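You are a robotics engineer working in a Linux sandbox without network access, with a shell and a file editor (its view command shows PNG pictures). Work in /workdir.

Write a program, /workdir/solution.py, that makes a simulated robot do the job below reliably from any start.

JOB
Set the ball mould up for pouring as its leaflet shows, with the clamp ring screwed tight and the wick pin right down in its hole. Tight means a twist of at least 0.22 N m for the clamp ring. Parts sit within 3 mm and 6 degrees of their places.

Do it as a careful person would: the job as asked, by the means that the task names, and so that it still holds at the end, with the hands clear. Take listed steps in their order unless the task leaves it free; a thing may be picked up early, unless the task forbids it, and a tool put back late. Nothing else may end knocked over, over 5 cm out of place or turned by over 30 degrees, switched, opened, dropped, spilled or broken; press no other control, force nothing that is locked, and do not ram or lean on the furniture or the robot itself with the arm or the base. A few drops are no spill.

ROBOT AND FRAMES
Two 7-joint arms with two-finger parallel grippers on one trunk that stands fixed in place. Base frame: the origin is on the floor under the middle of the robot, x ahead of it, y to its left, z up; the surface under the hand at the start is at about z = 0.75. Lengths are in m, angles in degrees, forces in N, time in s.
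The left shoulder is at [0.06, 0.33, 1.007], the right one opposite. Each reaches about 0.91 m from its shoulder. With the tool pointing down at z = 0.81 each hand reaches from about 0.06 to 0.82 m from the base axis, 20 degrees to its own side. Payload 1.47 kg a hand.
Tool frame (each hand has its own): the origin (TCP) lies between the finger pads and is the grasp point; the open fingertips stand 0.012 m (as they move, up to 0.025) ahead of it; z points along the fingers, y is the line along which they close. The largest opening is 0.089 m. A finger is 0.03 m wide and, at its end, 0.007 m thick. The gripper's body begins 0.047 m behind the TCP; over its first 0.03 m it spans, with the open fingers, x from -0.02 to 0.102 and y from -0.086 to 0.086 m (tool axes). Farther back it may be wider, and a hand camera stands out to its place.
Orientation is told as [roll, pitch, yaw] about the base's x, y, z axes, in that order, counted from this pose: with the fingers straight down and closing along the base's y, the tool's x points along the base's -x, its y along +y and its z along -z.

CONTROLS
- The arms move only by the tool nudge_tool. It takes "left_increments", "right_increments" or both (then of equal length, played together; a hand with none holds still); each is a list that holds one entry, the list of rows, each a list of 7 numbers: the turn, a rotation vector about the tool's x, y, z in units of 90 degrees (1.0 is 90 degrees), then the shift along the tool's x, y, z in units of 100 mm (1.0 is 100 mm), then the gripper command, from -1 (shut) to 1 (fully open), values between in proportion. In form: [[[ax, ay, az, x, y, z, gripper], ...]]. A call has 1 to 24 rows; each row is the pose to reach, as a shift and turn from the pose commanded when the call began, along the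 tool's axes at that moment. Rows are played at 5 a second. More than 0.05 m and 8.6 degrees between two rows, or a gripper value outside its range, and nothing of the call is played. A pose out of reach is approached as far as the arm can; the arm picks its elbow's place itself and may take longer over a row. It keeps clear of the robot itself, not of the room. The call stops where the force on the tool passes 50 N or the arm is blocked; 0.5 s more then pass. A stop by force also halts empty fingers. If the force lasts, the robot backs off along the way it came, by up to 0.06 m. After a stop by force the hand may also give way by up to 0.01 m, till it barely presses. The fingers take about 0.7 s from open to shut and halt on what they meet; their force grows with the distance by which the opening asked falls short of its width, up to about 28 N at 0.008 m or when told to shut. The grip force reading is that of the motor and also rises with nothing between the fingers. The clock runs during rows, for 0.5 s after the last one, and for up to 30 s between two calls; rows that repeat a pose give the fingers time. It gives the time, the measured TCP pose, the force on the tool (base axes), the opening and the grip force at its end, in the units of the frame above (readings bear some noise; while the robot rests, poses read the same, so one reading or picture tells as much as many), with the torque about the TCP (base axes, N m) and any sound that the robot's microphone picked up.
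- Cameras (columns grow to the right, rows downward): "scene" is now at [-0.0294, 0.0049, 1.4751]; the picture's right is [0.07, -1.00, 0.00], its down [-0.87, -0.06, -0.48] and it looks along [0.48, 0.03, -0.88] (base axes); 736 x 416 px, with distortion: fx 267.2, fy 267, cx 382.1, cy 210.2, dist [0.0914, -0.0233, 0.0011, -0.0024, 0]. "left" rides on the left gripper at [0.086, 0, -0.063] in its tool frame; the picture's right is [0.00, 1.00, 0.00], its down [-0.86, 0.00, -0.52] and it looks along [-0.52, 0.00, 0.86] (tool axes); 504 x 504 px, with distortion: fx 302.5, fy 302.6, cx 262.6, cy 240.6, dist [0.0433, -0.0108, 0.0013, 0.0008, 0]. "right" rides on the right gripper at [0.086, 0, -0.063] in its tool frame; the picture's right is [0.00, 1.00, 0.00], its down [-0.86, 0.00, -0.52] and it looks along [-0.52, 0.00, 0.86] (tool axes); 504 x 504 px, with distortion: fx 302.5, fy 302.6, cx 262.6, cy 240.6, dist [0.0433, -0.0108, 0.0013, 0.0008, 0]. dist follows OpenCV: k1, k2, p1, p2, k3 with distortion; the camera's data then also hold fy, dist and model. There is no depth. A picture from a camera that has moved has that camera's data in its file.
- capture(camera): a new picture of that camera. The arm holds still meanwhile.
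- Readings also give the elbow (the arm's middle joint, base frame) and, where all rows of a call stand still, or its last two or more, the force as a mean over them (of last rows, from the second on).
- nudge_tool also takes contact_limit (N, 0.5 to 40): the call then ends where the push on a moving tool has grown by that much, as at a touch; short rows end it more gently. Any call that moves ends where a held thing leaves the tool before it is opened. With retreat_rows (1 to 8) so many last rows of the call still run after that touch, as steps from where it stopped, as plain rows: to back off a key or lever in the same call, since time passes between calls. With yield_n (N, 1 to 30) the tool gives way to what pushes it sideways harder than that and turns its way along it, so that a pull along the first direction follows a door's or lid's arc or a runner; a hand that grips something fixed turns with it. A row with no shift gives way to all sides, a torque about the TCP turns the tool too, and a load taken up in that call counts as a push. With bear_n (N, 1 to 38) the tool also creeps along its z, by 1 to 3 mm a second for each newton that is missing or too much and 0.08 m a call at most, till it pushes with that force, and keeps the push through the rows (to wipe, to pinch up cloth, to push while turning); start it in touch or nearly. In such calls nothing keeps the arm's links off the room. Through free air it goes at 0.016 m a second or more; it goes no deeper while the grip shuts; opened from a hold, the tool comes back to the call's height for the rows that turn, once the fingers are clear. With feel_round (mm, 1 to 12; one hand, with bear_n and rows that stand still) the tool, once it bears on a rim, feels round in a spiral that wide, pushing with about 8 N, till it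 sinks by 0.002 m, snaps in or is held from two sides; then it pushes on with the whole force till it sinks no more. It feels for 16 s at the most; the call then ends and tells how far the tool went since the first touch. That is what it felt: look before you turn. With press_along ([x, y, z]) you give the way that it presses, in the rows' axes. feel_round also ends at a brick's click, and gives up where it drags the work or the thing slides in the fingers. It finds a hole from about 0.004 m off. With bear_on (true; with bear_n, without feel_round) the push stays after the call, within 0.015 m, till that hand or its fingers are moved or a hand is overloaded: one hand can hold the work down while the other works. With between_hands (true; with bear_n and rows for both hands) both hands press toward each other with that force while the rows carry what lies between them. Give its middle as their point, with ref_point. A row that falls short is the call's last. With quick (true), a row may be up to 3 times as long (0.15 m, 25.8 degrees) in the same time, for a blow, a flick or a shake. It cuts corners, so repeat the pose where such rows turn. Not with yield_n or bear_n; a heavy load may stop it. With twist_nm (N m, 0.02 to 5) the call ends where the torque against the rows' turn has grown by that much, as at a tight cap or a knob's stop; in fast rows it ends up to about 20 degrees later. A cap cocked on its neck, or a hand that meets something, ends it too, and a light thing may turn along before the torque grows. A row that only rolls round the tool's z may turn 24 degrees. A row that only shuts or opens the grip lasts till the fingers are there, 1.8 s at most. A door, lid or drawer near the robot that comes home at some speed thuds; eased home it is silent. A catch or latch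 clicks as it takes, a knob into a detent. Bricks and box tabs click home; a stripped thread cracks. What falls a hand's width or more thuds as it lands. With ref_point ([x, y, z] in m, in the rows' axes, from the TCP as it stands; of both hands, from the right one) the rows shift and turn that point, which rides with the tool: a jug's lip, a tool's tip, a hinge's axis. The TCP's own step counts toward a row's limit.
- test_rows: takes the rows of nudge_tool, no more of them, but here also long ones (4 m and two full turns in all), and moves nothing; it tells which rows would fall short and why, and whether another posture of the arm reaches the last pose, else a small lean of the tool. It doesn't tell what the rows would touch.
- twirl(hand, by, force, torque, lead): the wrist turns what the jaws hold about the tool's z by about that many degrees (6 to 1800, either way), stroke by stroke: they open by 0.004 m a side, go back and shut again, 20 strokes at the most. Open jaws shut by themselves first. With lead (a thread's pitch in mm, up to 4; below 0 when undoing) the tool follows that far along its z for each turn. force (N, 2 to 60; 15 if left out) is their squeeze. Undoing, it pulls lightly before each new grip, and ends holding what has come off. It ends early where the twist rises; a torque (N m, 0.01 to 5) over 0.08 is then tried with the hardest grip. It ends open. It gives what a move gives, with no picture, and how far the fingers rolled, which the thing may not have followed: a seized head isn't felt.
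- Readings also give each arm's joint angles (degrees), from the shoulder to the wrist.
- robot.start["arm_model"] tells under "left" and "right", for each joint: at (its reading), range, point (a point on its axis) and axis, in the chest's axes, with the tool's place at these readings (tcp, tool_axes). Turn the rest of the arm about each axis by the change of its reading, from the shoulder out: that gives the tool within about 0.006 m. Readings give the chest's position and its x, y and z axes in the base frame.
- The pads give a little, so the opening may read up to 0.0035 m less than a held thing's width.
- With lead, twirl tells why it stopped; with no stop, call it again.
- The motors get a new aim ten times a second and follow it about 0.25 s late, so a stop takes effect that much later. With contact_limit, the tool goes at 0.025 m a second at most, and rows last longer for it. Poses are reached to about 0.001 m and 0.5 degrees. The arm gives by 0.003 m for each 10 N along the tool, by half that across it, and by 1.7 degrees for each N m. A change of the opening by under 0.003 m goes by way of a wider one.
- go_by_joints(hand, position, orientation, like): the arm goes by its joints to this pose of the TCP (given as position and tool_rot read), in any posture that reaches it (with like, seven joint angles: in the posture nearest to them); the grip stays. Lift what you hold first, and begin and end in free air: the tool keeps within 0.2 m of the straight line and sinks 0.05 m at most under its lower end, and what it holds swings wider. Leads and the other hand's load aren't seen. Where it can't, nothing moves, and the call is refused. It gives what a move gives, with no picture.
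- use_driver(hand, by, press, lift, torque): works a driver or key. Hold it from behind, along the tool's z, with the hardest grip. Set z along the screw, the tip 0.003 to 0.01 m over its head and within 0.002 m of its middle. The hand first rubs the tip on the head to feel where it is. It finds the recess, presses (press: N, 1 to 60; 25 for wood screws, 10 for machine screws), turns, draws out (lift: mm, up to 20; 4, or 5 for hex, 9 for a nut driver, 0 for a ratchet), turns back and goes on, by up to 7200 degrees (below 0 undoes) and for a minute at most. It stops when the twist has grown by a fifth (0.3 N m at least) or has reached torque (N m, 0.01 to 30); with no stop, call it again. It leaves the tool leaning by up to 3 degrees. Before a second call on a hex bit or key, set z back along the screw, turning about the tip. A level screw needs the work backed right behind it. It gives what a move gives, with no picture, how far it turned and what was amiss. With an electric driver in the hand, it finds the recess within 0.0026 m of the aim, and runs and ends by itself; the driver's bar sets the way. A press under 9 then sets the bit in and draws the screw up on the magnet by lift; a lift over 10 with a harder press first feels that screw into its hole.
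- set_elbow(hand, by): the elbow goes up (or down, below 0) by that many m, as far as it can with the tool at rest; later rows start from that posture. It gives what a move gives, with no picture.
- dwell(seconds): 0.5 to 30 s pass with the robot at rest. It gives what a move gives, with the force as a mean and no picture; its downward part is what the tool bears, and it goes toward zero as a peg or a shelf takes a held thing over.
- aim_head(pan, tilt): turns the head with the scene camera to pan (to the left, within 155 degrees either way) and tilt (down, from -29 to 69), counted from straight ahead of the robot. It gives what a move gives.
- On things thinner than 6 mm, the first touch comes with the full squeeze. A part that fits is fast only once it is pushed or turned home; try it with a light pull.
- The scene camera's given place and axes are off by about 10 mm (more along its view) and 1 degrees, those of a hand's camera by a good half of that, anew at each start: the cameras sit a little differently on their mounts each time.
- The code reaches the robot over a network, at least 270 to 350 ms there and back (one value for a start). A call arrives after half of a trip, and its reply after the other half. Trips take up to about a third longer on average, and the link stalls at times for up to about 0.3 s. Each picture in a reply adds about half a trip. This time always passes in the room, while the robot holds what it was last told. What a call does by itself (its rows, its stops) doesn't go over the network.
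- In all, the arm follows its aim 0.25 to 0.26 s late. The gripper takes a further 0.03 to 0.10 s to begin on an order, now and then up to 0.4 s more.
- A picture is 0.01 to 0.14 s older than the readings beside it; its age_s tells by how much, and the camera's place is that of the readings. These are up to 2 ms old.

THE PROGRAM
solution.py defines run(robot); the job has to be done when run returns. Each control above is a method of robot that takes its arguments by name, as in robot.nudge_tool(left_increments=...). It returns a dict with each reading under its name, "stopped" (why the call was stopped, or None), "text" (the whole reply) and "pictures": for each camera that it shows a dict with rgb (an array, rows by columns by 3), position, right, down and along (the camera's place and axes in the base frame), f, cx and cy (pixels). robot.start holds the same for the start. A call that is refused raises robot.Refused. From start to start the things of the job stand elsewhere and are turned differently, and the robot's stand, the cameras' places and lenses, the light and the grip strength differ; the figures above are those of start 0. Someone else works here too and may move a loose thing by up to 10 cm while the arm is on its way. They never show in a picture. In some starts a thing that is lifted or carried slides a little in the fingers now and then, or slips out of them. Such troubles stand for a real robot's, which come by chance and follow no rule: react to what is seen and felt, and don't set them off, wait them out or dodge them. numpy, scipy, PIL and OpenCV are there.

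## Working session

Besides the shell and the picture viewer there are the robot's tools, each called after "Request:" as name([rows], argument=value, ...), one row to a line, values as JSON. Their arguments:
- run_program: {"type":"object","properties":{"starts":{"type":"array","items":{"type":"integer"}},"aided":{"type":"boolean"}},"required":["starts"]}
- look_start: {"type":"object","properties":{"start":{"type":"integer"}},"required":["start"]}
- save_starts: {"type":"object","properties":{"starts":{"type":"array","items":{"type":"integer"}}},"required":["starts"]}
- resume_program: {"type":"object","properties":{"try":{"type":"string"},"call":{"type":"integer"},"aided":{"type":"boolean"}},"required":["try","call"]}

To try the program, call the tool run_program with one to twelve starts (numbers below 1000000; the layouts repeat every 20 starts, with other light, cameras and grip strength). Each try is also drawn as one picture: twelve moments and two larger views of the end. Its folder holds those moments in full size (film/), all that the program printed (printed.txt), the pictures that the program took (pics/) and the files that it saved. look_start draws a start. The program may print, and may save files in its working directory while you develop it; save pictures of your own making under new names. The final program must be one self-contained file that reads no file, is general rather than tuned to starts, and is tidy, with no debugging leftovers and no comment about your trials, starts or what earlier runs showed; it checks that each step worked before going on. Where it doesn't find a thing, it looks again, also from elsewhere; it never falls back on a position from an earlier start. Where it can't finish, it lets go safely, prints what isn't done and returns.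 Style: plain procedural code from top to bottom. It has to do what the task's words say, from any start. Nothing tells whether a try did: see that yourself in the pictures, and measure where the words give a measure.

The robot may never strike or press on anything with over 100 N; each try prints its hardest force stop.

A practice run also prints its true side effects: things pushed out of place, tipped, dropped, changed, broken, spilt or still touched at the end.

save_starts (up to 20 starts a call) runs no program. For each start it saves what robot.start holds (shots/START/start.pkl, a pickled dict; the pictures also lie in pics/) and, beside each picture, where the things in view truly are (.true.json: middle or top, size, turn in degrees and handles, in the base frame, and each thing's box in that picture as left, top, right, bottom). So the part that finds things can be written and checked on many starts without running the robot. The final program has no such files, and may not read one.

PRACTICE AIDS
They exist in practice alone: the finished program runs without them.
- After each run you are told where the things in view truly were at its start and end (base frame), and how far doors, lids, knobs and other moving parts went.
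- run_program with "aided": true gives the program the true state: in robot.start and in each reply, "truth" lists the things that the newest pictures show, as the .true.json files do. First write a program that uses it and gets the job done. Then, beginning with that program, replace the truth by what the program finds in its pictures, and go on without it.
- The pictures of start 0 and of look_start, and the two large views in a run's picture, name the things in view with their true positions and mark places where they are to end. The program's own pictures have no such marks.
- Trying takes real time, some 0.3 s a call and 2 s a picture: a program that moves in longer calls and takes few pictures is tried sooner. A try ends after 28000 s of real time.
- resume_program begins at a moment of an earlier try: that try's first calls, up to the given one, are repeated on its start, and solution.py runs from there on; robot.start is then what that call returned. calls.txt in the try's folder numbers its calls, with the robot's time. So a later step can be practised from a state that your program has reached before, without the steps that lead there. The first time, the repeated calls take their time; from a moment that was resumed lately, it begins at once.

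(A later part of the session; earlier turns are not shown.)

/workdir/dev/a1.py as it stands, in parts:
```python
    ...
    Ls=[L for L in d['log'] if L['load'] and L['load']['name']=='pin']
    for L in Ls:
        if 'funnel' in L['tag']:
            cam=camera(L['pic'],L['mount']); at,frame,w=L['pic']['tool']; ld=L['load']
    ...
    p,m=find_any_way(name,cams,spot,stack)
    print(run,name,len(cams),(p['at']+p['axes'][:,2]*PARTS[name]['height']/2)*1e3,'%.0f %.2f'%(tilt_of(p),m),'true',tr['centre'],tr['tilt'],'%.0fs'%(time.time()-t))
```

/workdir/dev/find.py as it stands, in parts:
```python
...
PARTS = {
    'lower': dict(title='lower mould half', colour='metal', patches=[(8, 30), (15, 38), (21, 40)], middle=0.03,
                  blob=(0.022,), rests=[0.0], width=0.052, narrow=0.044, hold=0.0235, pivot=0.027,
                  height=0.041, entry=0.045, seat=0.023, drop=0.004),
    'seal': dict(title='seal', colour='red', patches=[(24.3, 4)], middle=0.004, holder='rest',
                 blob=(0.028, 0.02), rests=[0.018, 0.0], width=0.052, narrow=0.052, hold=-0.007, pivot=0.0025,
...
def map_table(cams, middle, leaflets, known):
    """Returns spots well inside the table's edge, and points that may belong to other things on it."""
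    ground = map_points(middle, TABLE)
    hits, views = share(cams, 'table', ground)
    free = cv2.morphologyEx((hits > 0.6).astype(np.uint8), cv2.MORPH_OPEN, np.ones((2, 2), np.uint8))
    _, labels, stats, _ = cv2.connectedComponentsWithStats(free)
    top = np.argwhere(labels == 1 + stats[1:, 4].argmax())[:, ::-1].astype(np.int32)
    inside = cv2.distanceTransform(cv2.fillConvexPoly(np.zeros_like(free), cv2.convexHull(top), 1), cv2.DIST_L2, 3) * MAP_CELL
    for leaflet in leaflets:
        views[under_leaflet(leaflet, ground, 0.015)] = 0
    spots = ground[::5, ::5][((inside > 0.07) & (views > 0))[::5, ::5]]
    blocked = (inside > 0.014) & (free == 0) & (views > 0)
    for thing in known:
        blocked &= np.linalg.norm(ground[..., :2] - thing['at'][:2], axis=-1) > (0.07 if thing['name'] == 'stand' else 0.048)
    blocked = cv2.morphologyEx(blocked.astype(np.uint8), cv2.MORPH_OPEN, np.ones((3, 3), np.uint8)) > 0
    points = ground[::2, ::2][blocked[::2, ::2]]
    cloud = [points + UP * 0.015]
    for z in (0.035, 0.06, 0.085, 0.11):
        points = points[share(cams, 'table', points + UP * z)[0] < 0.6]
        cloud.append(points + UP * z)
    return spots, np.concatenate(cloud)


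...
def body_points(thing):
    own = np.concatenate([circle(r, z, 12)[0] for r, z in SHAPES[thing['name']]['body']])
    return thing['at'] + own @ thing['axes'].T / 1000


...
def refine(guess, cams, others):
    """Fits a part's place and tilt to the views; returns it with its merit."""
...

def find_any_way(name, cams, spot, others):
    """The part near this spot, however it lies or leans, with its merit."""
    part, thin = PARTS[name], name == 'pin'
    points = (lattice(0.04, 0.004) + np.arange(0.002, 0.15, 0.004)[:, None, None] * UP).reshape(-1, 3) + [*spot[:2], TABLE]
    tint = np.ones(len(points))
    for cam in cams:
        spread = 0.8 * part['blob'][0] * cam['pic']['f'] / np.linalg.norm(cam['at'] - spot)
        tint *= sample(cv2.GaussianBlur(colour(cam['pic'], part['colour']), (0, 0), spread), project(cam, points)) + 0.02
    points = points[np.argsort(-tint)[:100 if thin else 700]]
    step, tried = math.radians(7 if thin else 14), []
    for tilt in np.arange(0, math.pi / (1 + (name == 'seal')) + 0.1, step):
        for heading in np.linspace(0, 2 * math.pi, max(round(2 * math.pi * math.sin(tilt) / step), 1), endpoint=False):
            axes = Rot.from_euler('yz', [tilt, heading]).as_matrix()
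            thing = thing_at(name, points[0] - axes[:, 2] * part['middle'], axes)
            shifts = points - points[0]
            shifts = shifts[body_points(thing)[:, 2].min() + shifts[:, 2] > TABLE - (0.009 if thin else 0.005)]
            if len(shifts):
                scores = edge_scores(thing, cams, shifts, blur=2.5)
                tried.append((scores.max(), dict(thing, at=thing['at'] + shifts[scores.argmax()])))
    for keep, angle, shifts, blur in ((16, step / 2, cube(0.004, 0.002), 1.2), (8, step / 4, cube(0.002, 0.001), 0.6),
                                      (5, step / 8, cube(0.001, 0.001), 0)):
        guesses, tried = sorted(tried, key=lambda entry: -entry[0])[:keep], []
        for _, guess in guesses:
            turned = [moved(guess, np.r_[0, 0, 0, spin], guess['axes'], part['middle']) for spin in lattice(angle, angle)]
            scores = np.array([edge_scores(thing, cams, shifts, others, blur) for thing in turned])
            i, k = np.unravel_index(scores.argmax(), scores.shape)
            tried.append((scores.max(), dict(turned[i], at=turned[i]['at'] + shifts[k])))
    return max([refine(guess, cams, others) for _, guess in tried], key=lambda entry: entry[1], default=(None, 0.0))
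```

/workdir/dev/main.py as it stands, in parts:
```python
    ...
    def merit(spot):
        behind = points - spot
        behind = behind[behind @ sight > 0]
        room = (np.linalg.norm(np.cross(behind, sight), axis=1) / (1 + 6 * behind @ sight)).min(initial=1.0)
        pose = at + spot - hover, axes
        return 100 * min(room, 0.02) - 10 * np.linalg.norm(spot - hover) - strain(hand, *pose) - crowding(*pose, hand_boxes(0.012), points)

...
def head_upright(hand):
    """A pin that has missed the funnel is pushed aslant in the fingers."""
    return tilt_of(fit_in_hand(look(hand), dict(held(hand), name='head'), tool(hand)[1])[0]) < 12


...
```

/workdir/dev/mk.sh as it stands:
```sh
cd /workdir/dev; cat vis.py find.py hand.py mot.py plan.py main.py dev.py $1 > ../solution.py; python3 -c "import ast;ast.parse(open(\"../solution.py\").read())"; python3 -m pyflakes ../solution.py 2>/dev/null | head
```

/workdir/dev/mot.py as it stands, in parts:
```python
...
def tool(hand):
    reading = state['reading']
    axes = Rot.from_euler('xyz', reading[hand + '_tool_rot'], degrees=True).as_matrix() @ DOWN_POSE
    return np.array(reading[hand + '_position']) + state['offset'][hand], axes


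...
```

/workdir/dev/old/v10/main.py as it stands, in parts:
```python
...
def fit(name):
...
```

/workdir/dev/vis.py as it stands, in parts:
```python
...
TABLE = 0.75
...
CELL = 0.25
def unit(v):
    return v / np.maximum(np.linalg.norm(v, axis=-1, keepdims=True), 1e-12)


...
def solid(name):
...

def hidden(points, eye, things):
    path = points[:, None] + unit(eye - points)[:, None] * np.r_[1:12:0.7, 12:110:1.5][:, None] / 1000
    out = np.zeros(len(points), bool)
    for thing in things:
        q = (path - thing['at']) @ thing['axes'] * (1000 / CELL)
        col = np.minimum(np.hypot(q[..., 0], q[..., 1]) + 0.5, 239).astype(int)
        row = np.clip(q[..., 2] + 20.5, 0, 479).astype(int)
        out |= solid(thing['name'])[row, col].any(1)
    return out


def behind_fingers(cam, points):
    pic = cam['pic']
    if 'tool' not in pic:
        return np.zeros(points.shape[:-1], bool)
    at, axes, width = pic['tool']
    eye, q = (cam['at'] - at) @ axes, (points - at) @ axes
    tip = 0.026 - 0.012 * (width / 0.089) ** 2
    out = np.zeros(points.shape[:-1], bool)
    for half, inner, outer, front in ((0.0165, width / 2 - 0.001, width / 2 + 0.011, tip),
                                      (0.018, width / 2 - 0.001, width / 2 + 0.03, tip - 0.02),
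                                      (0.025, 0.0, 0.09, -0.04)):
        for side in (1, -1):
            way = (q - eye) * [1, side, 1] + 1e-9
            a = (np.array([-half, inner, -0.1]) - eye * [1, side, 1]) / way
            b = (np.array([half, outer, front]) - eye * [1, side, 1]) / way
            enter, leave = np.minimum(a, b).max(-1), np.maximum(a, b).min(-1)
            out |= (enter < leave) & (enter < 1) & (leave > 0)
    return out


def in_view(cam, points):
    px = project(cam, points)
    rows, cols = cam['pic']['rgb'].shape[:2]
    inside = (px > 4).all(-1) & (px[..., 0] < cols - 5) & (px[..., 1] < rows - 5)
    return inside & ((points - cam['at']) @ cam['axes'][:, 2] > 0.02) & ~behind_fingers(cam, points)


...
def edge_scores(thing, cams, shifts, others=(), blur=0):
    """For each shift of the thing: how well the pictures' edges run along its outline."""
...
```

```bash
cd /workdir/dev; python3 - <<'E'
import re
s=open('vis.py').read()
old=s[s.index('def hidden('):s.index('def behind_fingers')]
new='''def inside(points, things):
    out = np.zeros(points.shape[:-1], bool)
    for thing in things:
        q = (points - thing['at']) @ thing['axes'] * (1000 / CELL)
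        col = np.minimum(np.hypot(q[..., 0], q[..., 1]) + 0.5, 239).astype(int)
        row = np.clip(q[..., 2] + 20.5, 0, 479).astype(int)
        out |= solid(thing['name'])[row, col]
    return out


def hidden(points, eye, things):
    path = points[:, None] + unit(eye - points)[:, None] * np.r_[1:12:0.7, 12:110:1.5][:, None] / 1000
    return inside(path, things).any(1)


'''
s=s.replace(old,new)
s=s.replace("    inside = (px > 4).all(-1) & (px[..., 0] < cols - 5) & (px[..., 1] < rows - 5)\n    return inside &","    framed = (px > 4).all(-1) & (px[..., 0] < cols - 5) & (px[..., 1] < rows - 5)\n    return framed &")
open('vis.py','w').write(s)
s=open('find.py').read()
s=s.replace("    inside = cv2.distanceTransform(","    inset = cv2.distanceTransform(").replace("((inside > 0.07)","((inset > 0.07)").replace("(inside > 0.014)","(inset > 0.014)")
s=s.replace('''def find_any_way(name, cams, spot, others):
    """The part near this spot, however it lies or leans, with its merit."""
    part, thin = PARTS[name], name == 'pin'
''','''def find_any_way(name, cams, spot, stack):
    """The part near this spot, however it lies on the table or leans on the stand, with its merit."""
    part, thin = PARTS[name], name == 'pin'
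    slack = 0.009 if thin else 0.005
    highest = 0.11 if np.linalg.norm(spot[:2] - stack[0]['at'][:2]) < 0.07 else slack
''')
s=s.replace('''            shifts = points - points[0]
            shifts = shifts[body_points(thing)[:, 2].min() + shifts[:, 2] > TABLE - (0.009 if thin else 0.005)]
            if len(shifts):
                scores = edge_scores(thing, cams, shifts, blur=2.5)
''','''            own, shifts = body_points(thing), points - points[0]
            lowest = own[:, 2].min() + shifts[:, 2] - TABLE
            shifts = shifts[(lowest > -slack) & (lowest < highest)]
            shifts = shifts[inside(own[::5] + shifts[:, None], stack).mean(1) < (0.4 if thin else 0.2)]
            if len(shifts):
                scores = edge_scores(thing, cams, shifts, blur=2.5)
''')
s=s.replace("edge_scores(thing, cams, shifts, others, blur) for thing in turned","edge_scores(thing, cams, shifts, stack, blur) for thing in turned")
s=s.replace('''    return max([refine(guess, cams, others) for _, guess in tried], key=lambda entry: entry[1], default=(None, 0.0))''',
'''    fits = [refine(guess, cams, stack) for _, guess in tried]
    fits = [fit for fit in fits if inside(body_points(fit[0]), stack).mean() < (0.4 if thin else 0.1)]
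    return max(fits, key=lambda fit: fit[1], default=(None, 0.0))''')
open('find.py','w').write(s)
s=open('main.py').read()
s=s.replace("tool(hand)[1])[0]) < 12","tool(hand)[1])[0]) < 16")
open('main.py','w').write(s)
s=open('a1.py').read()
s=s.replace("    print(run,name,len(cams),","    if p is None: print(run,name,'none'); continue\n    print(run,name,len(cams),").replace("for L in Ls:\n        if 'funnel'","for L in Ls[:0]:\n        if 'funnel'")
open('a1.py','w').write(s)
E
cat dbg.py | head -20; python3 a1.py; sh mk.sh
```

```text
from vis import *
from PIL import Image
def overlay(cam,things,size=0.06,out=400,centre=None,others=()):
    c=things[0]['at']+things[0]['axes'][:,2]*0.02 if centre is None else centre
    m=project(cam,c); half=size*cam['pic']['f']/((c-cam['at'])@cam['axes'][:,2]); k=out/(2*half)
    A=np.array([[-k,0,k*(m[0]+half)],[0,-k,k*(m[1]+half)]])
    im=cv2.warpAffine((255*(cam['pic']['rgb']/255.)**0.65).astype(np.uint8),A,(out,out),flags=cv2.INTER_CUBIC)
    for t in things:
        own,px,n,ids=visible_edges(cam,t,[o for o in things if o is not t]+list(others))
        for p in px@A[:,:2].T+A[:,2]: cv2.circle(im,(int(p[0]*16),int(p[1]*16)),14,(255,0,255),-1,cv2.LINE_AA,4)
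    return im
def sheet(ims,f,cols=4):
    while len(ims)%cols: ims.append(ims[0]*0)
    Image.fromarray(np.vstack([np.hstack(ims[k:k+cols]) for k in range(0,len(ims),cols)])).save(f)
NOM=np.array([[0,1,0],[-.8552,0,-.5182],[-.5182,0,.8552]]).T
def tool_of(pic,w=0.089):
    c=camera(pic); R=c['axes']@NOM.T; return (c['at']-R@[0.086,0,-0.063],R,w)
(27, 3) (27, 3)
010_start2 lower 1 [356.   56.5 787.6] 161 0.48 true [0.356, 0.015, 0.774] 79 5s
010_start2 lower 3 [462.3   4.6 807.7] 29 0.75 true [0.462, 0.005, 0.807] 29 18s
010_start9 seal 3 [449.3   8.9 817.9] 19 0.58 true [0.45, 0.009, 0.817] 22 9s
012_start18 upper 3 [658.1 -36.6 779.8] 76 0.52 true [0.62, -0.039, 0.771] 106 16s
012_start20 upper none
```

Request:
run_program(starts=[18,20,21,15,16,17], aided=true)

```text
start 18: the program ran to its end; ended at 651 s after 282 calls; force stops 0; side effects: none; picture: runs/013_start18/film.png
truly, at the start (base frame, m): lower mould half middle [0.346, 0.094, 0.77], turned -135.0 degrees; upper mould half middle [0.388, 0.201, 0.774], turned 139.0 degrees; mould seal middle [0.396, -0.002, 0.77], turned 118.0 degrees; wick pin middle [0.424, -0.1, 0.807], turned 119.0 degrees; clamp ring middle [0.411, -0.236, 0.767], turned 61.0 degrees; wooden star middle [0.41, 0.305, 0.808], turned -90.0 degrees; advent candle middle [0.49, 0.305, 0.808], turned 90.0 degrees; star block middle [0.45, 0.305, 0.765], turned -90.0 degrees; seal rest middle [0.396, -0.002, 0.761], turned 118.0 degrees; dish ring middle [0.66, -0.57, 0.768], turned -70.0 degrees; warmer leg middle [0.79, -0.52, 0.81], turned 90.0 degrees; pin block middle [0.425, -0.1, 0.767], turned -61.0 degrees; ring rest middle [0.66, -0.57, 0.757], turned -90.0 degrees; candle cup middle [0.36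, 0.442, 0.778], turned 90.0 degrees; warmer leg middle [0.79, -0.57, 0.81], turned 90.0 degrees; ball mould leaflet middle [0.759, 0.029, 0.883], turned -85.0 degrees
truly, at the end (base frame, m): lower mould half middle [0.51, -0.04, 0.793], turned 108.0 degrees; upper mould half middle [0.51, -0.04, 0.832], turned 110.0 degrees; mould seal middle [0.51, -0.04, 0.805], turned 72.0 degrees; wick pin middle [0.512, -0.039, 0.826], turned 116.0 degrees; clamp ring middle [0.51, -0.04, 0.803], turned 11.0 degrees; wooden star middle [0.41, 0.305, 0.808], turned -90.0 degrees; candle cup middle [0.36, 0.442, 0.778], turned 90.0 degrees; candle cup middle [0.36, 0.494, 0.778], turned 90.0 degrees; candle cup middle [0.36, 0.546, 0.778], turned 90.0 degrees; cup block middle [0.36, 0.52, 0.761], turned -90.0 degrees; advent candle middle [0.49, 0.305, 0.808], turned 90.0 degrees; star block middle [0.45, 0.305, 0.765], turned -90.0 degrees; candle cup middle [0.36, 0.598, 0.778], turned 90.0 degrees; stepped holder middle [0.52, 0.52, 0.786], turned -90.0 degrees; advent candle middle [0.395, 0.735, 0.808], turned 90.0 degrees
113 #48   REL lower mould half [ 0.5  0.3 25. ] 0 -> [ 52.6  13.5 102.4] 0 w 32.00 ['cross', 'travel', 'see_load']
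113 #48    nudge_tool  right ['cross', 'travel'] [370.9  74.7 872.6] [-0.1, -0.2, 12.9] F [1.2, -0.2, -0.4] w 32.00 | the held thing left the tool  
115 #48   cross False right ['see_load', 'hover_over', 'lower_in'] [510.3 -39.5 855. ] [-139.4  114.7   17.7] [ -13.   44.   78.  113.  -48.   66. -108.]
115 #48   see NONE was lower c[371.   75.1 847.6] tilt 0.1 TRUE [317.  76. 770.] tilt 0
115 #48 LOWER_IN FAILED lower 32.00
139 #63   examine [316.6  75.8] lower c[316.8  75.7 770.5] tilt 0.0 TRUE [317.  76. 770.] tilt 0
172 #75   REL lower mould half [ 0.  -0.4 24.7] 0 -> [ 37.3  47.2 102.5] 0 w 32.00 ['cross', 'travel', 'see_load']
172 #75    nudge_tool  right ['cross', 'travel'] [356.   51.6 872.8] [-0.1, -0.3, 5.4] F [-0.2, -0.2, 0.2] w 32.00 | the held thing left the tool  
174 #75   cross False right ['see_load', 'hover_over', 'lower_in'] [510.3 -39.2 854.9] [-154.4   91.3   18. ] [ -19.   38.   80.  119.  -44.   62. -102.]
174 #75   see NONE was lower c[356.5  52.  847.9] tilt 0.3 TRUE [315.  95. 770.] tilt 0
174 #75 LOWER_IN FAILED lower 32.00
198 #90   examine [315.1  95.4] lower c[315.4  95.4 770.5] tilt 0.0 TRUE [315.  95. 770.] tilt 0
235 #101   REL lower mould half [ 1.  -0.3 25.3] 0 -> [ 1.1  0.8 35.7] 2 w 42.90 ['cross', 'travel', 'see_load']
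240 #102   see lower c[511.7 -38.8 819.5] tilt 2.4 was lower c[511.2 -39.6 829. ] tilt 0.1 TRUE [512. -39. 818.] tilt 2
437 #207   REL clamp ring [ 0.3  0.  17.5] 0 -> [ 0.4  0.1 20.6] 0 w 58.40 ['cross', 'travel', 'see_load']
The mould is set up.

start 20: the program ran to its end; ended at 606 s after 271 calls; force stops 0; side effects: none; picture: runs/013_start20/film.png
truly, at the start (base frame, m): lower mould half middle [0.351, 0.107, 0.77], turned 159.0 degrees; upper mould half middle [0.269, -0.016, 0.774], turned -138.0 degrees; mould seal middle [0.456, 0.119, 0.77], turned 80.0 degrees; wick pin middle [0.377, -0.073, 0.807], turned 112.0 degrees; clamp ring middle [0.359, -0.183, 0.767], turned -33.0 degrees; pin block middle [0.378, -0.074, 0.767], turned -68.0 degrees; seal rest middle [0.456, 0.119, 0.761], turned 80.0 degrees; wooden star middle [0.36, 0.355, 0.808], turned -90.0 degrees; advent candle middle [0.44, 0.355, 0.808], turned 90.0 degrees; ball mould leaflet middle [0.655, 0.098, 0.883], turned -84.0 degrees; star block middle [0.4, 0.355, 0.765], turned -90.0 degrees
truly, at the end (base frame, m): lower mould half middle [0.46, 0.01, 0.793], turned 100.0 degrees; upper mould half middle [0.46, 0.01, 0.832], turned -156.0 degrees; wick pin middle [0.462, 0.009, 0.826], turned 122.0 degrees; clamp ring middle [0.46, 0.01, 0.803], turned -134.0 degrees; wooden star middle [0.36, 0.355, 0.808], turned -90.0 degrees; candle cup middle [0.31, 0.492, 0.778], turned 90.0 degrees; advent candle middle [0.44, 0.355, 0.808], turned 90.0 degrees; candle cup middle [0.31, 0.544, 0.778], turned 90.0 degrees; star block middle [0.4, 0.355, 0.765], turned -90.0 degrees; candle cup middle [0.31, 0.596, 0.778], turned 90.0 degrees; cup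 block middle [0.31, 0.57, 0.761], turned -90.0 degrees; stepped holder middle [0.47, 0.57, 0.786], turned -90.0 degrees; candle cup middle [0.31, 0.648, 0.778], turned 90.0 degrees
266 #140 PICK FAILED ring
283 #152   examine [ 431.7 -176.9] ring c[ 431.6 -177.4  767.5] tilt 0.0 TRUE [ 432. -177.  767.] tilt 0
530 #234   examine [380.6 -74.8] pin c[379.4 -73.7 807. ] tilt 2.5 TRUE [379. -75. 807.] tilt 3
The mould is set up.

start 21: the program ran to its end; ended at 557 s after 254 calls; force stops 0; side effects: none; picture: runs/013_start21/film.png
truly, at the start (base frame, m): lower mould half middle [0.352, 0.097, 0.77], turned 75.0 degrees; upper mould half middle [0.443, -0.013, 0.774], turned -118.0 degrees; mould seal middle [0.587, 0.074, 0.77], turned 117.0 degrees; wick pin middle [0.6, -0.192, 0.807], turned 77.0 degrees; clamp ring middle [0.415, -0.143, 0.767], turned 167.0 degrees; wooden star middle [0.46, 0.305, 0.808], turned -90.0 degrees; advent candle middle [0.54, 0.305, 0.808], turned 90.0 degrees; star block middle [0.5, 0.305, 0.765], turned -90.0 degrees; seal rest middle [0.587, 0.074, 0.761], turned 117.0 degrees; candle cup middle [0.41, 0.442, 0.778], turned 90.0 degrees; pin block middle [0.601, -0.193, 0.767], turned -103.0 degrees; candle cup middle [0.41, 0.494, 0.778], turned 90.0 degrees; ball mould leaflet middle [0.79, 0.001, 0.883], turned -78.0 degrees; stepped holder middle [0.57, 0.52, 0.786], turned -90.0 degrees; cup block middle [0.41, 0.52, 0.761], turned -90.0 degrees
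truly, at the end (base frame, m): lower mould half middle [0.56, -0.04, 0.793], turned 45.0 degrees; upper mould half middle [0.56, -0.04, 0.832], turned -142.0 degrees; mould seal middle [0.56, -0.04, 0.805], turned 163.0 degrees; wick pin middle [0.56, -0.038, 0.826], turned 93.0 degrees; clamp ring middle [0.56, -0.04, 0.803], turned 142.0 degrees; candle cup middle [0.41, 0.442, 0.778], turned 90.0 degrees; wooden star middle [0.46, 0.305, 0.808], turned -90.0 degrees; candle cup middle [0.41, 0.494, 0.778], turned 90.0 degrees; candle cup middle [0.41, 0.546, 0.778], turned 90.0 degrees; cup block middle [0.41, 0.52, 0.761], turned -90.0 degrees; candle cup middle [0.41, 0.598, 0.778], turned 90.0 degrees; advent candle middle [0.54, 0.305, 0.808], turned 90.0 degrees; star block middle [0.5, 0.305, 0.765], turned -90.0 degrees; stepped holder middle [0.57, 0.52, 0.786], turned -90.0 degrees
218 #117   REL upper mould half [ 1.2  0.  29.6] 0 -> [ 37.   -9.4 128.2] 0 w 18.10 ['cross', 'travel', 'see_load']
218 #117    nudge_tool  right ['cross', 'travel'] [481.8 -23.1 902.1] [-0.1, 0.1, 6.7] F [0.8, -0.8, -0.1] w 18.10 | the held thing left the tool  
220 #117   cross False right ['see_load', 'hover_over', 'lower_in'] [561.5 -39.1 882.2] [-79.3  16.5  19.9] [ -25.   34.   72.  109.  -36.   64. -126.]
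220 #117   see NONE was upper c[481.5 -22.7 872.5] tilt 0.1 TRUE [446. -37. 774.] tilt 0
220 #117 LOWER_IN FAILED upper 18.10
244 #132   examine [446.9 -36.9] upper c[446.8 -36.8 774. ] tilt 0.0 TRUE [446. -37. 774.] tilt 0
357 #185   REL clamp ring [ 0.5 -0.2 17.4] 0 -> [ 0.7 -0.2 21.9] 0 w 58.90 ['move', 'lower_in', 'transfer']
The mould is set up.

start 15: the program ran to its end; ended at 481 s after 213 calls; force stops 0; side effects: none; picture: runs/013_start15/film.png
truly, at the start (base frame, m): lower mould half middle [0.326, 0.185, 0.77], turned -44.0 degrees; upper mould half middle [0.342, 0.022, 0.774], turned -147.0 degrees; mould seal middle [0.454, 0.258, 0.77], turned 71.0 degrees; wick pin middle [0.428, -0.056, 0.807], turned 79.0 degrees; clamp ring middle [0.314, -0.073, 0.767], turned -33.0 degrees; advent candle middle [0.44, 0.405, 0.808], turned 90.0 degrees; wooden star middle [0.36, 0.405, 0.808], turned -90.0 degrees; seal rest middle [0.454, 0.258, 0.761], turned 71.0 degrees; star block middle [0.4, 0.405, 0.765], turned -90.0 degrees; ball mould leaflet middle [0.704, 0.132, 0.883], turned -74.0 degrees; pin block middle [0.429, -0.057, 0.767], turned -101.0 degrees; candle stairs leaflet middle [0.689, 0.62, 0.883], turned -90.0 degrees; stepped holder middle [0.47, 0.62, 0.786], turned -90.0 degrees; candle cup middle [0.31, 0.542, 0.778], turned 90.0 degrees; candle cup middle [0.31, 0.594, 0.778], turned 90.0 degrees
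truly, at the end (base frame, m): lower mould half middle [0.46, 0.06, 0.793], turned -80.0 degrees; upper mould half middle [0.46, 0.06, 0.832], turned -132.0 degrees; wick pin middle [0.461, 0.06, 0.826], turned 88.0 degrees; clamp ring middle [0.46, 0.06, 0.803], turned -21.0 degrees; wooden star middle [0.36, 0.405, 0.808], turned -90.0 degrees; advent candle middle [0.44, 0.405, 0.808], turned 90.0 degrees; candle cup middle [0.31, 0.542, 0.778], turned 90.0 degrees; star block middle [0.4, 0.405, 0.765], turned -90.0 degrees; candle cup middle [0.31, 0.594, 0.778], turned 90.0 degrees; cup block middle [0.31, 0.62, 0.761], turned -90.0 degrees; seal rest middle [0.454, 0.259, 0.761], turned 70.0 degrees; candle cup middle [0.31, 0.646, 0.778], turned 90.0 degrees; stepped holder middle [0.47, 0.62, 0.786], turned -90.0 degrees; candle cup middle [0.31, 0.698, 0.778], turned 90.0 degrees
The mould is set up.

start 16: the program ran to its end; ended at 483 s after 214 calls; force stops 0; side effects: none; picture: runs/013_start16/film.png
truly, at the start (base frame, m): lower mould half middle [0.389, 0.134, 0.77], turned 57.0 degrees; upper mould half middle [0.648, 0.316, 0.774], turned -52.0 degrees; mould seal middle [0.534, 0.283, 0.77], turned 95.0 degrees; wick pin middle [0.603, -0.003, 0.807], turned 125.0 degrees; clamp ring middle [0.493, -0.046, 0.767], turned -93.0 degrees; advent candle middle [0.54, 0.455, 0.808], turned 90.0 degrees; wooden star middle [0.46, 0.455, 0.808], turned -90.0 degrees; seal rest middle [0.534, 0.283, 0.761], turned 95.0 degrees; star block middle [0.5, 0.455, 0.765], turned -90.0 degrees; candle cup middle [0.41, 0.592, 0.778], turned 90.0 degrees; stepped holder middle [0.57, 0.67, 0.786], turned -90.0 degrees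; pin block middle [0.604, -0.003, 0.767], turned -55.0 degrees; candle cup middle [0.41, 0.644, 0.778], turned 90.0 degrees; ball mould leaflet middle [0.838, 0.093, 0.883], turned -84.0 degrees; candle stairs leaflet middle [0.789, 0.67, 0.883], turned -90.0 degrees; cup block middle [0.41, 0.67, 0.761], turned -90.0 degrees
truly, at the end (base frame, m): lower mould half middle [0.56, 0.11, 0.793], turned 49.0 degrees; upper mould half middle [0.56, 0.11, 0.832], turned -74.0 degrees; wick pin middle [0.562, 0.11, 0.826], turned 138.0 degrees; clamp ring middle [0.56, 0.11, 0.803], turned -100.0 degrees; wooden star middle [0.46, 0.455, 0.808], turned -90.0 degrees; candle cup middle [0.41, 0.592, 0.778], turned 90.0 degrees; advent candle middle [0.54, 0.455, 0.808], turned 90.0 degrees; star block middle [0.5, 0.455, 0.765], turned -90.0 degrees; candle cup middle [0.41, 0.644, 0.778], turned 90.0 degrees; seal rest middle [0.534, 0.283, 0.761], turned 96.0 degrees; cup block middle [0.41, 0.67, 0.761], turned -90.0 degrees; candle cup middle [0.41, 0.696, 0.778], turned 90.0 degrees
The mould is set up.

start 17: the program ran to its end; ended at 480 s after 212 calls; force stops 0; side effects: none; picture: runs/013_start17/film.png
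truly, at the start (base frame, m): lower mould half middle [0.455, 0.082, 0.77], turned -78.0 degrees; upper mould half middle [0.384, -0.083, 0.774], turned 141.0 degrees; mould seal middle [0.57, 0.096, 0.77], turned 99.0 degrees; wick pin middle [0.537, -0.148, 0.807], turned 83.0 degrees; clamp ring middle [0.383, -0.185, 0.767], turned 124.0 degrees; wooden star middle [0.46, 0.305, 0.808], turned -90.0 degrees; advent candle middle [0.54, 0.305, 0.808], turned 90.0 degrees; seal rest middle [0.57, 0.096, 0.761], turned 99.0 degrees; star block middle [0.5, 0.305, 0.765], turned -90.0 degrees; pin block middle [0.538, -0.149, 0.767], turned -97.0 degrees; candle cup middle [0.41, 0.442, 0.778], turned 90.0 degrees; ball mould leaflet middle [0.763, -0.051, 0.883], turned -96.0 degrees; candle cup middle [0.41, 0.494, 0.778], turned 90.0 degrees; stepped holder middle [0.57, 0.52, 0.786], turned -90.0 degrees; cup block middle [0.41, 0.52, 0.761], turned -90.0 degrees
truly, at the end (base frame, m): lower mould half middle [0.56, -0.04, 0.793], turned -138.0 degrees; upper mould half middle [0.56, -0.039, 0.832], turned 131.0 degrees; mould seal middle [0.56, -0.04, 0.805], turned 60.0 degrees; wick pin middle [0.561, -0.038, 0.826], turned 87.0 degrees; clamp ring middle [0.56, -0.04, 0.803], turned 127.0 degrees; candle cup middle [0.41, 0.442, 0.778], turned 90.0 degrees; wooden star middle [0.46, 0.305, 0.808], turned -90.0 degrees; candle cup middle [0.41, 0.494, 0.778], turned 90.0 degrees; candle cup middle [0.41, 0.546, 0.778], turned 90.0 degrees; cup block middle [0.41, 0.52, 0.761], turned -90.0 degrees; candle cup middle [0.41, 0.598, 0.778], turned 90.0 degrees; advent candle middle [0.54, 0.305, 0.808], turned 90.0 degrees; star block middle [0.5,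 0.305, 0.765], turned -90.0 degrees; stepped holder middle [0.57, 0.52, 0.786], turned -90.0 degrees
The mould is set up.
```

```bash
cd /workdir/dev; mkdir -p old/v11; cp vis.py find.py hand.py mot.py plan.py main.py dev.py old/v11/; cat ../runs/013_start18/trace.txt | cut -c1-220
```

```text
6 #4   leaflets [(array([655.1,   5.8]), 4), (array([700. , 287.8]), 88)]
6 #5    go_by_joints  left ['make_ready', 'take_turn'] [ 390.  161. 1060.] [0.2, 0.0, 0.0] F [-0.5, 0.3, 0.1] w 88.90 | None  [  48.  -22.  -17.  122.   -6.   79. -147.]
34 #19   cal (array([-5.5,  2. ,  2.4, -3. , -7.5, -5.6]), array([510.3, -40.8, 749.9]), 0.81)
43 #22    go_by_joints  right ['make_ready', 'take_turn'] [ 389.6 -160.9 1060.3] [0.2, 0.0, 0.1] F [0.1, 0.2, 0.1] w 88.80 | None  [  48.  -22.  -17.  123.   -6.   79. -147.]
69 #36   cal (array([ 1.2,  0.5, -4.4, -3.5, -7.6,  0.1]), array([510.3, -39.6, 750.4]), 0.78)
69 #36   leaflets [(array([666.1,  20.8]), 4), (array([642.3, 228.4]), 0)]
69 #36     find_upright lower c[345.6  93.2 770.5] tilt 0.0 0.78 TRUE [346.  94. 770.] tilt 0
69 #36     find_upright seal c[396.3  -1.1 770.5] tilt 0.0 0.60 TRUE [396.  -2. 770.] tilt 0
69 #36     find_upright upper c[387.6 199.8 774. ] tilt 0.0 0.79 TRUE [388. 201. 774.] tilt 0
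69 #36     find_upright ring c[ 411.6 -236.8  767.5] tilt 0.0 0.80 TRUE [ 411. -236.  767.] tilt 0
69 #36     find_upright pin c[ 424.4 -100.   807. ] tilt 1.2 0.72 TRUE [ 424. -100.  807.] tilt 1
69 #36 GRASP lower right [ 0.  0. 30.] True
99 #39   settle lower c[345.8  94.6 770.5] tilt 0.0 0.69 TRUE [346.  94. 770.] tilt 0
103 #41   settle lower c[346.   94.9 770.5] tilt 0.0 0.78 TRUE [346.  94. 770.] tilt 0
106 #43   settle lower c[346.3  95.1 770.5] tilt 0.0 0.65 TRUE [346.  94. 770.] tilt 0
113 #48   REL lower mould half [ 0.5  0.3 25. ] 0 -> [ 52.6  13.5 102.4] 0 w 32.00 ['cross', 'travel', 'see_load']
113 #48    nudge_tool  right ['cross', 'travel'] [370.9  74.7 872.6] [-0.1, -0.2, 12.9] F [1.2, -0.2, -0.4] w 32.00 | the held thing left the tool  
115 #48   cross False right ['see_load', 'hover_over', 'lower_in'] [510.3 -39.5 855. ] [-139.4  114.7   17.7] [ -13.   44.   78.  113.  -48.   66. -108.]
115 #48   see NONE was lower c[371.   75.1 847.6] tilt 0.1 TRUE [317.  76. 770.] tilt 0
115 #48 LOWER_IN FAILED lower 32.00
128 #57     find_upright lower c[316.6  75.8 770.5] tilt 0.0 0.78 TRUE [317.  76. 770.] tilt 0
139 #63     find_upright lower c[316.8  75.7 770.5] tilt 0.0 0.77 TRUE [317.  76. 770.] tilt 0
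139 #63     find_any_way lower c[316.7  75.8 770.8] tilt 0.3 0.77 TRUE [317.  76. 770.] tilt 0
139 #63   examine [316.6  75.8] lower c[316.8  75.7 770.5] tilt 0.0 TRUE [317.  76. 770.] tilt 0
139 #63 GRASP lower right [ 0.  0. 30.] True
158 #66   settle lower c[316.6  76.2 770.5] tilt 0.0 0.71 TRUE [317.  76. 770.] tilt 0
162 #68   settle lower c[317.1  76.1 770.5] tilt 0.0 0.79 TRUE [317.  76. 770.] tilt 0
165 #70   settle lower c[317.   76.2 770.5] tilt 0.0 0.67 TRUE [317.  76. 770.] tilt 0
172 #75   REL lower mould half [ 0.  -0.4 24.7] 0 -> [ 37.3  47.2 102.5] 0 w 32.00 ['cross', 'travel', 'see_load']
172 #75    nudge_tool  right ['cross', 'travel'] [356.   51.6 872.8] [-0.1, -0.3, 5.4] F [-0.2, -0.2, 0.2] w 32.00 | the held thing left the tool  
174 #75   cross False right ['see_load', 'hover_over', 'lower_in'] [510.3 -39.2 854.9] [-154.4   91.3   18. ] [ -19.   38.   80.  119.  -44.   62. -102.]
174 #75   see NONE was lower c[356.5  52.  847.9] tilt 0.3 TRUE [315.  95. 770.] tilt 0
174 #75 LOWER_IN FAILED lower 32.00
187 #84     find_upright lower c[315.1  95.4 770.5] tilt 0.0 0.78 TRUE [315.  95. 770.] tilt 0
198 #90     find_upright lower c[315.4  95.4 770.5] tilt 0.0 0.79 TRUE [315.  95. 770.] tilt 0
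198 #90     find_any_way lower c[315.3  95.4 770.8] tilt 0.2 0.79 TRUE [315.  95. 770.] tilt 0
198 #90   examine [315.1  95.4] lower c[315.4  95.4 770.5] tilt 0.0 TRUE [315.  95. 770.] tilt 0
198 #90 GRASP lower right [ 0.  0. 30.] True
222 #93   settle lower c[315.3  95.5 770.5] tilt 0.0 0.72 TRUE [315.  95. 770.] tilt 0
226 #95   settle lower c[315.6  95.9 770.5] tilt 0.0 0.78 TRUE [315.  95. 770.] tilt 0
229 #97   settle lower c[315.7  95.8 770.5] tilt 0.0 0.68 TRUE [315.  95. 770.] tilt 0
235 #101   REL lower mould half [ 1.  -0.3 25.3] 0 -> [ 1.1  0.8 35.7] 2 w 42.90 ['cross', 'travel', 'see_load']
240 #102     in hand lower c[511.7 -38.8 819.5] tilt 2.4 0.84
240 #102   see lower c[511.7 -38.8 819.5] tilt 2.4 was lower c[511.2 -39.6 829. ] tilt 0.1 TRUE [512. -39. 818.] tilt 2
246 #104     in hand lower c[509.9 -39.2 830.5] tilt 0.2 0.88
246 #104   see lower c[509.9 -39.2 830.5] tilt 0.2 was lower c[510.  -39.4 830.9] tilt 0.1 TRUE [510. -39. 830.] tilt 0
256 #110    nudge_tool  right ['move', 'lower_in'] [511.5 -40.8 828.9] [-2.4, 0.0, -87.6] F [0.2, 0.1, 0.3] w 42.90 | the force on the tool changed by as much as was asked  
276 #119     find_on_stand lower c[510.5 -39.8 794.1] tilt 0.3 0.78 TRUE [511. -40. 794.] tilt 0
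276 #119   examine [510.3 -39.6] lower c[510.5 -39.8 794.1] tilt 0.3 TRUE [511. -40. 794.] tilt 0
276 #119 GRASP seal right [  0.   0. -40.] True
282 #122   settle seal c[396.4  -1.2 770.5] tilt 0.0 0.79 TRUE [396.  -2. 770.] tilt 0
287 #125   settle seal c[396.5  -1.4 770.5] tilt 0.0 0.73 TRUE [396.  -2. 770.] tilt 0
290 #127   settle seal c[396.6  -1.3 770.5] tilt 0.0 0.67 TRUE [396.  -2. 770.] tilt 0
299 #132     in hand seal c[510.4 -39.1 831.4] tilt 0.3 0.84
299 #132   see seal c[510.4 -39.1 831.4] tilt 0.3 was seal c[510.4 -39.1 831.4] tilt 0.3 TRUE [510. -39. 832.] tilt 1
310 #139    nudge_tool  right ['move', 'lower_in'] [510.5 -39.1 824.3] [0.0, 0.1, -87.1] F [-0.7, -0.5, 1.0] w 50.90 | the force on the tool changed by as much as was asked  
328 #148     find_on_stand seal c[510.7 -39.7 804.6] tilt 0.2 0.67 TRUE [511. -40. 806.] tilt 0
328 #148   examine [510.3 -39.6] seal c[510.7 -39.7 804.6] tilt 0.2 TRUE [511. -40. 806.] tilt 0
328 #148 GRASP upper right [ 0.  0. 30.] True
337 #151   settle upper c[388.  201.3 774. ] tilt 0.0 0.88 TRUE [388. 201. 774.] tilt 0
341 #153   settle upper c[388.  201.5 774. ] tilt 0.0 0.84 TRUE [388. 201. 774.] tilt 0
344 #155   settle upper c[388.3 201.5 774. ] tilt 0.0 0.68 TRUE [388. 201. 774.] tilt 0
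359 #163     in hand upper c[510.7 -39.8 852.8] tilt 0.1 0.81
359 #163   see upper c[510.7 -39.8 852.8] tilt 0.1 was upper c[510.7 -39.8 852.8] tilt 0.1 TRUE [510. -40. 853.] tilt 0
370 #170    nudge_tool  right ['move', 'lower_in'] [509.9 -39.6 861. ] [0.2, 0.1, 2.7] F [0.0, -0.1, 0.1] w 28.80 | the force on the tool changed by as much as was asked  
386 #179     find_on_stand upper c[509.6 -39.1 832.9] tilt 0.1 0.89 TRUE [509. -39. 832.] tilt 0
386 #179   examine [510.3 -39.6] upper c[509.6 -39.1 832.9] tilt 0.1 TRUE [509. -39. 832.] tilt 0
386 #179 GRASP ring right [  0.   0. -20.] True
393 #182   settle ring c[ 411.9 -235.9  767.5] tilt 0.0 0.86 TRUE [ 411. -236.  767.] tilt 0
401 #187   settle ring c[ 411.9 -235.9  767.5] tilt 0.0 0.73 TRUE [ 411. -236.  767.] tilt 0
407 #191   settle ring c[ 411.9 -236.   767.5] tilt 0.0 0.43 TRUE [ 411. -236.  767.] tilt 0
422 #199     in hand ring c[510.2 -38.7 887.8] tilt 0.3 0.59
422 #199   see ring c[510.2 -38.7 887.8] tilt 0.3 was ring c[510.2 -38.7 887.8] tilt 0.3 TRUE [510. -39. 888.] tilt 0
433 #205    nudge_tool  right ['move', 'lower_in'] [510.8 -40.  850.7] [0.1, 0.3, -47.5] F [-0.7, -0.5, -0.4] w 59.30 | the force on the tool changed by as much as was asked  
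437 #207   REL clamp ring [ 0.3  0.  17.5] 0 -> [ 0.4  0.1 20.6] 0 w 58.40 ['cross', 'travel', 'see_load']
439 #208     in hand ring c[510.1 -39.7 884.2] tilt 0.3 0.64
439 #208   see ring c[510.1 -39.7 884.2] tilt 0.3 was ring c[510.1 -39.9 887.5] tilt 0.2 TRUE [510. -40. 884.] tilt 0
454 #217    nudge_tool  right ['move', 'lower_in'] [510.5 -40.5 830.5] [-0.1, 0.5, -47.6] F [0.1, 0.6, 1.0] w 58.40 | the force on the tool changed by as much as was asked  
473 #226     find_on_stand ring c[510.1 -39.5 809.9] tilt 0.3 0.77 TRUE [510. -40. 809.] tilt 0
473 #226   examine [510.3 -39.6] ring c[510.1 -39.5 809.9] tilt 0.3 TRUE [510. -40. 809.] tilt 0
487 #233    twirl  right ['turn_ring', 'assemble'] [509.9 -39.8 823.6] [0.1, 0.1, -141.1] F [0.4, -0.4, -0.4] w 74.10 | the twist at the wrist rose to the torque asked for 1084.00 
575 #242     find_on_stand ring c[510.2 -39.7 803.7] tilt 0.3 0.71 TRUE [510. -40. 803.] tilt 0
575 #242   examine [510.3 -39.6] ring c[510.2 -39.7 803.7] tilt 0.3 TRUE [510. -40. 803.] tilt 0
575 #242 GRASP pin right [ 0.6 -1.   3.7] True
583 #245   settle pin c[424.3 -99.5 807. ] tilt 1.1 0.84 TRUE [ 424. -100.  807.] tilt 1
587 #247   settle pin c[424.5 -99.6 807. ] tilt 1.3 0.93 TRUE [ 424. -100.  807.] tilt 1
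594 #252   settle pin c[424.9 -99.5 807. ] tilt 1.3 0.92 TRUE [ 424. -100.  807.] tilt 1
613 #263   see pin c[529.6  20.1 919.7] tilt 0.3 was pin c[529.6  20.1 919.7] tilt 0.3 TRUE [529.  20. 920.] tilt 1
627 #271    nudge_tool  right ['move', 'lower_in'] [511.2 -39.2 883.9] [0.0, -0.1, 2.8] F [-0.7, -0.2, 0.6] w 12.00 | the force on the tool changed by as much as was asked  
630 #272     in hand head c[519.8 -40.5 829.7] tilt 12.4 0.35
630 #272   head upright True TRUE [510. -39. 826.] tilt 1
646 #281     find_on_stand pin c[512.4 -37.7 826.5] tilt 1.5 0.82 TRUE [512. -39. 826.] tilt 3
646 #281   examine [510.3 -39.6] pin c[512.4 -37.7 826.5] tilt 1.5 TRUE [512. -39. 826.] tilt 3
```

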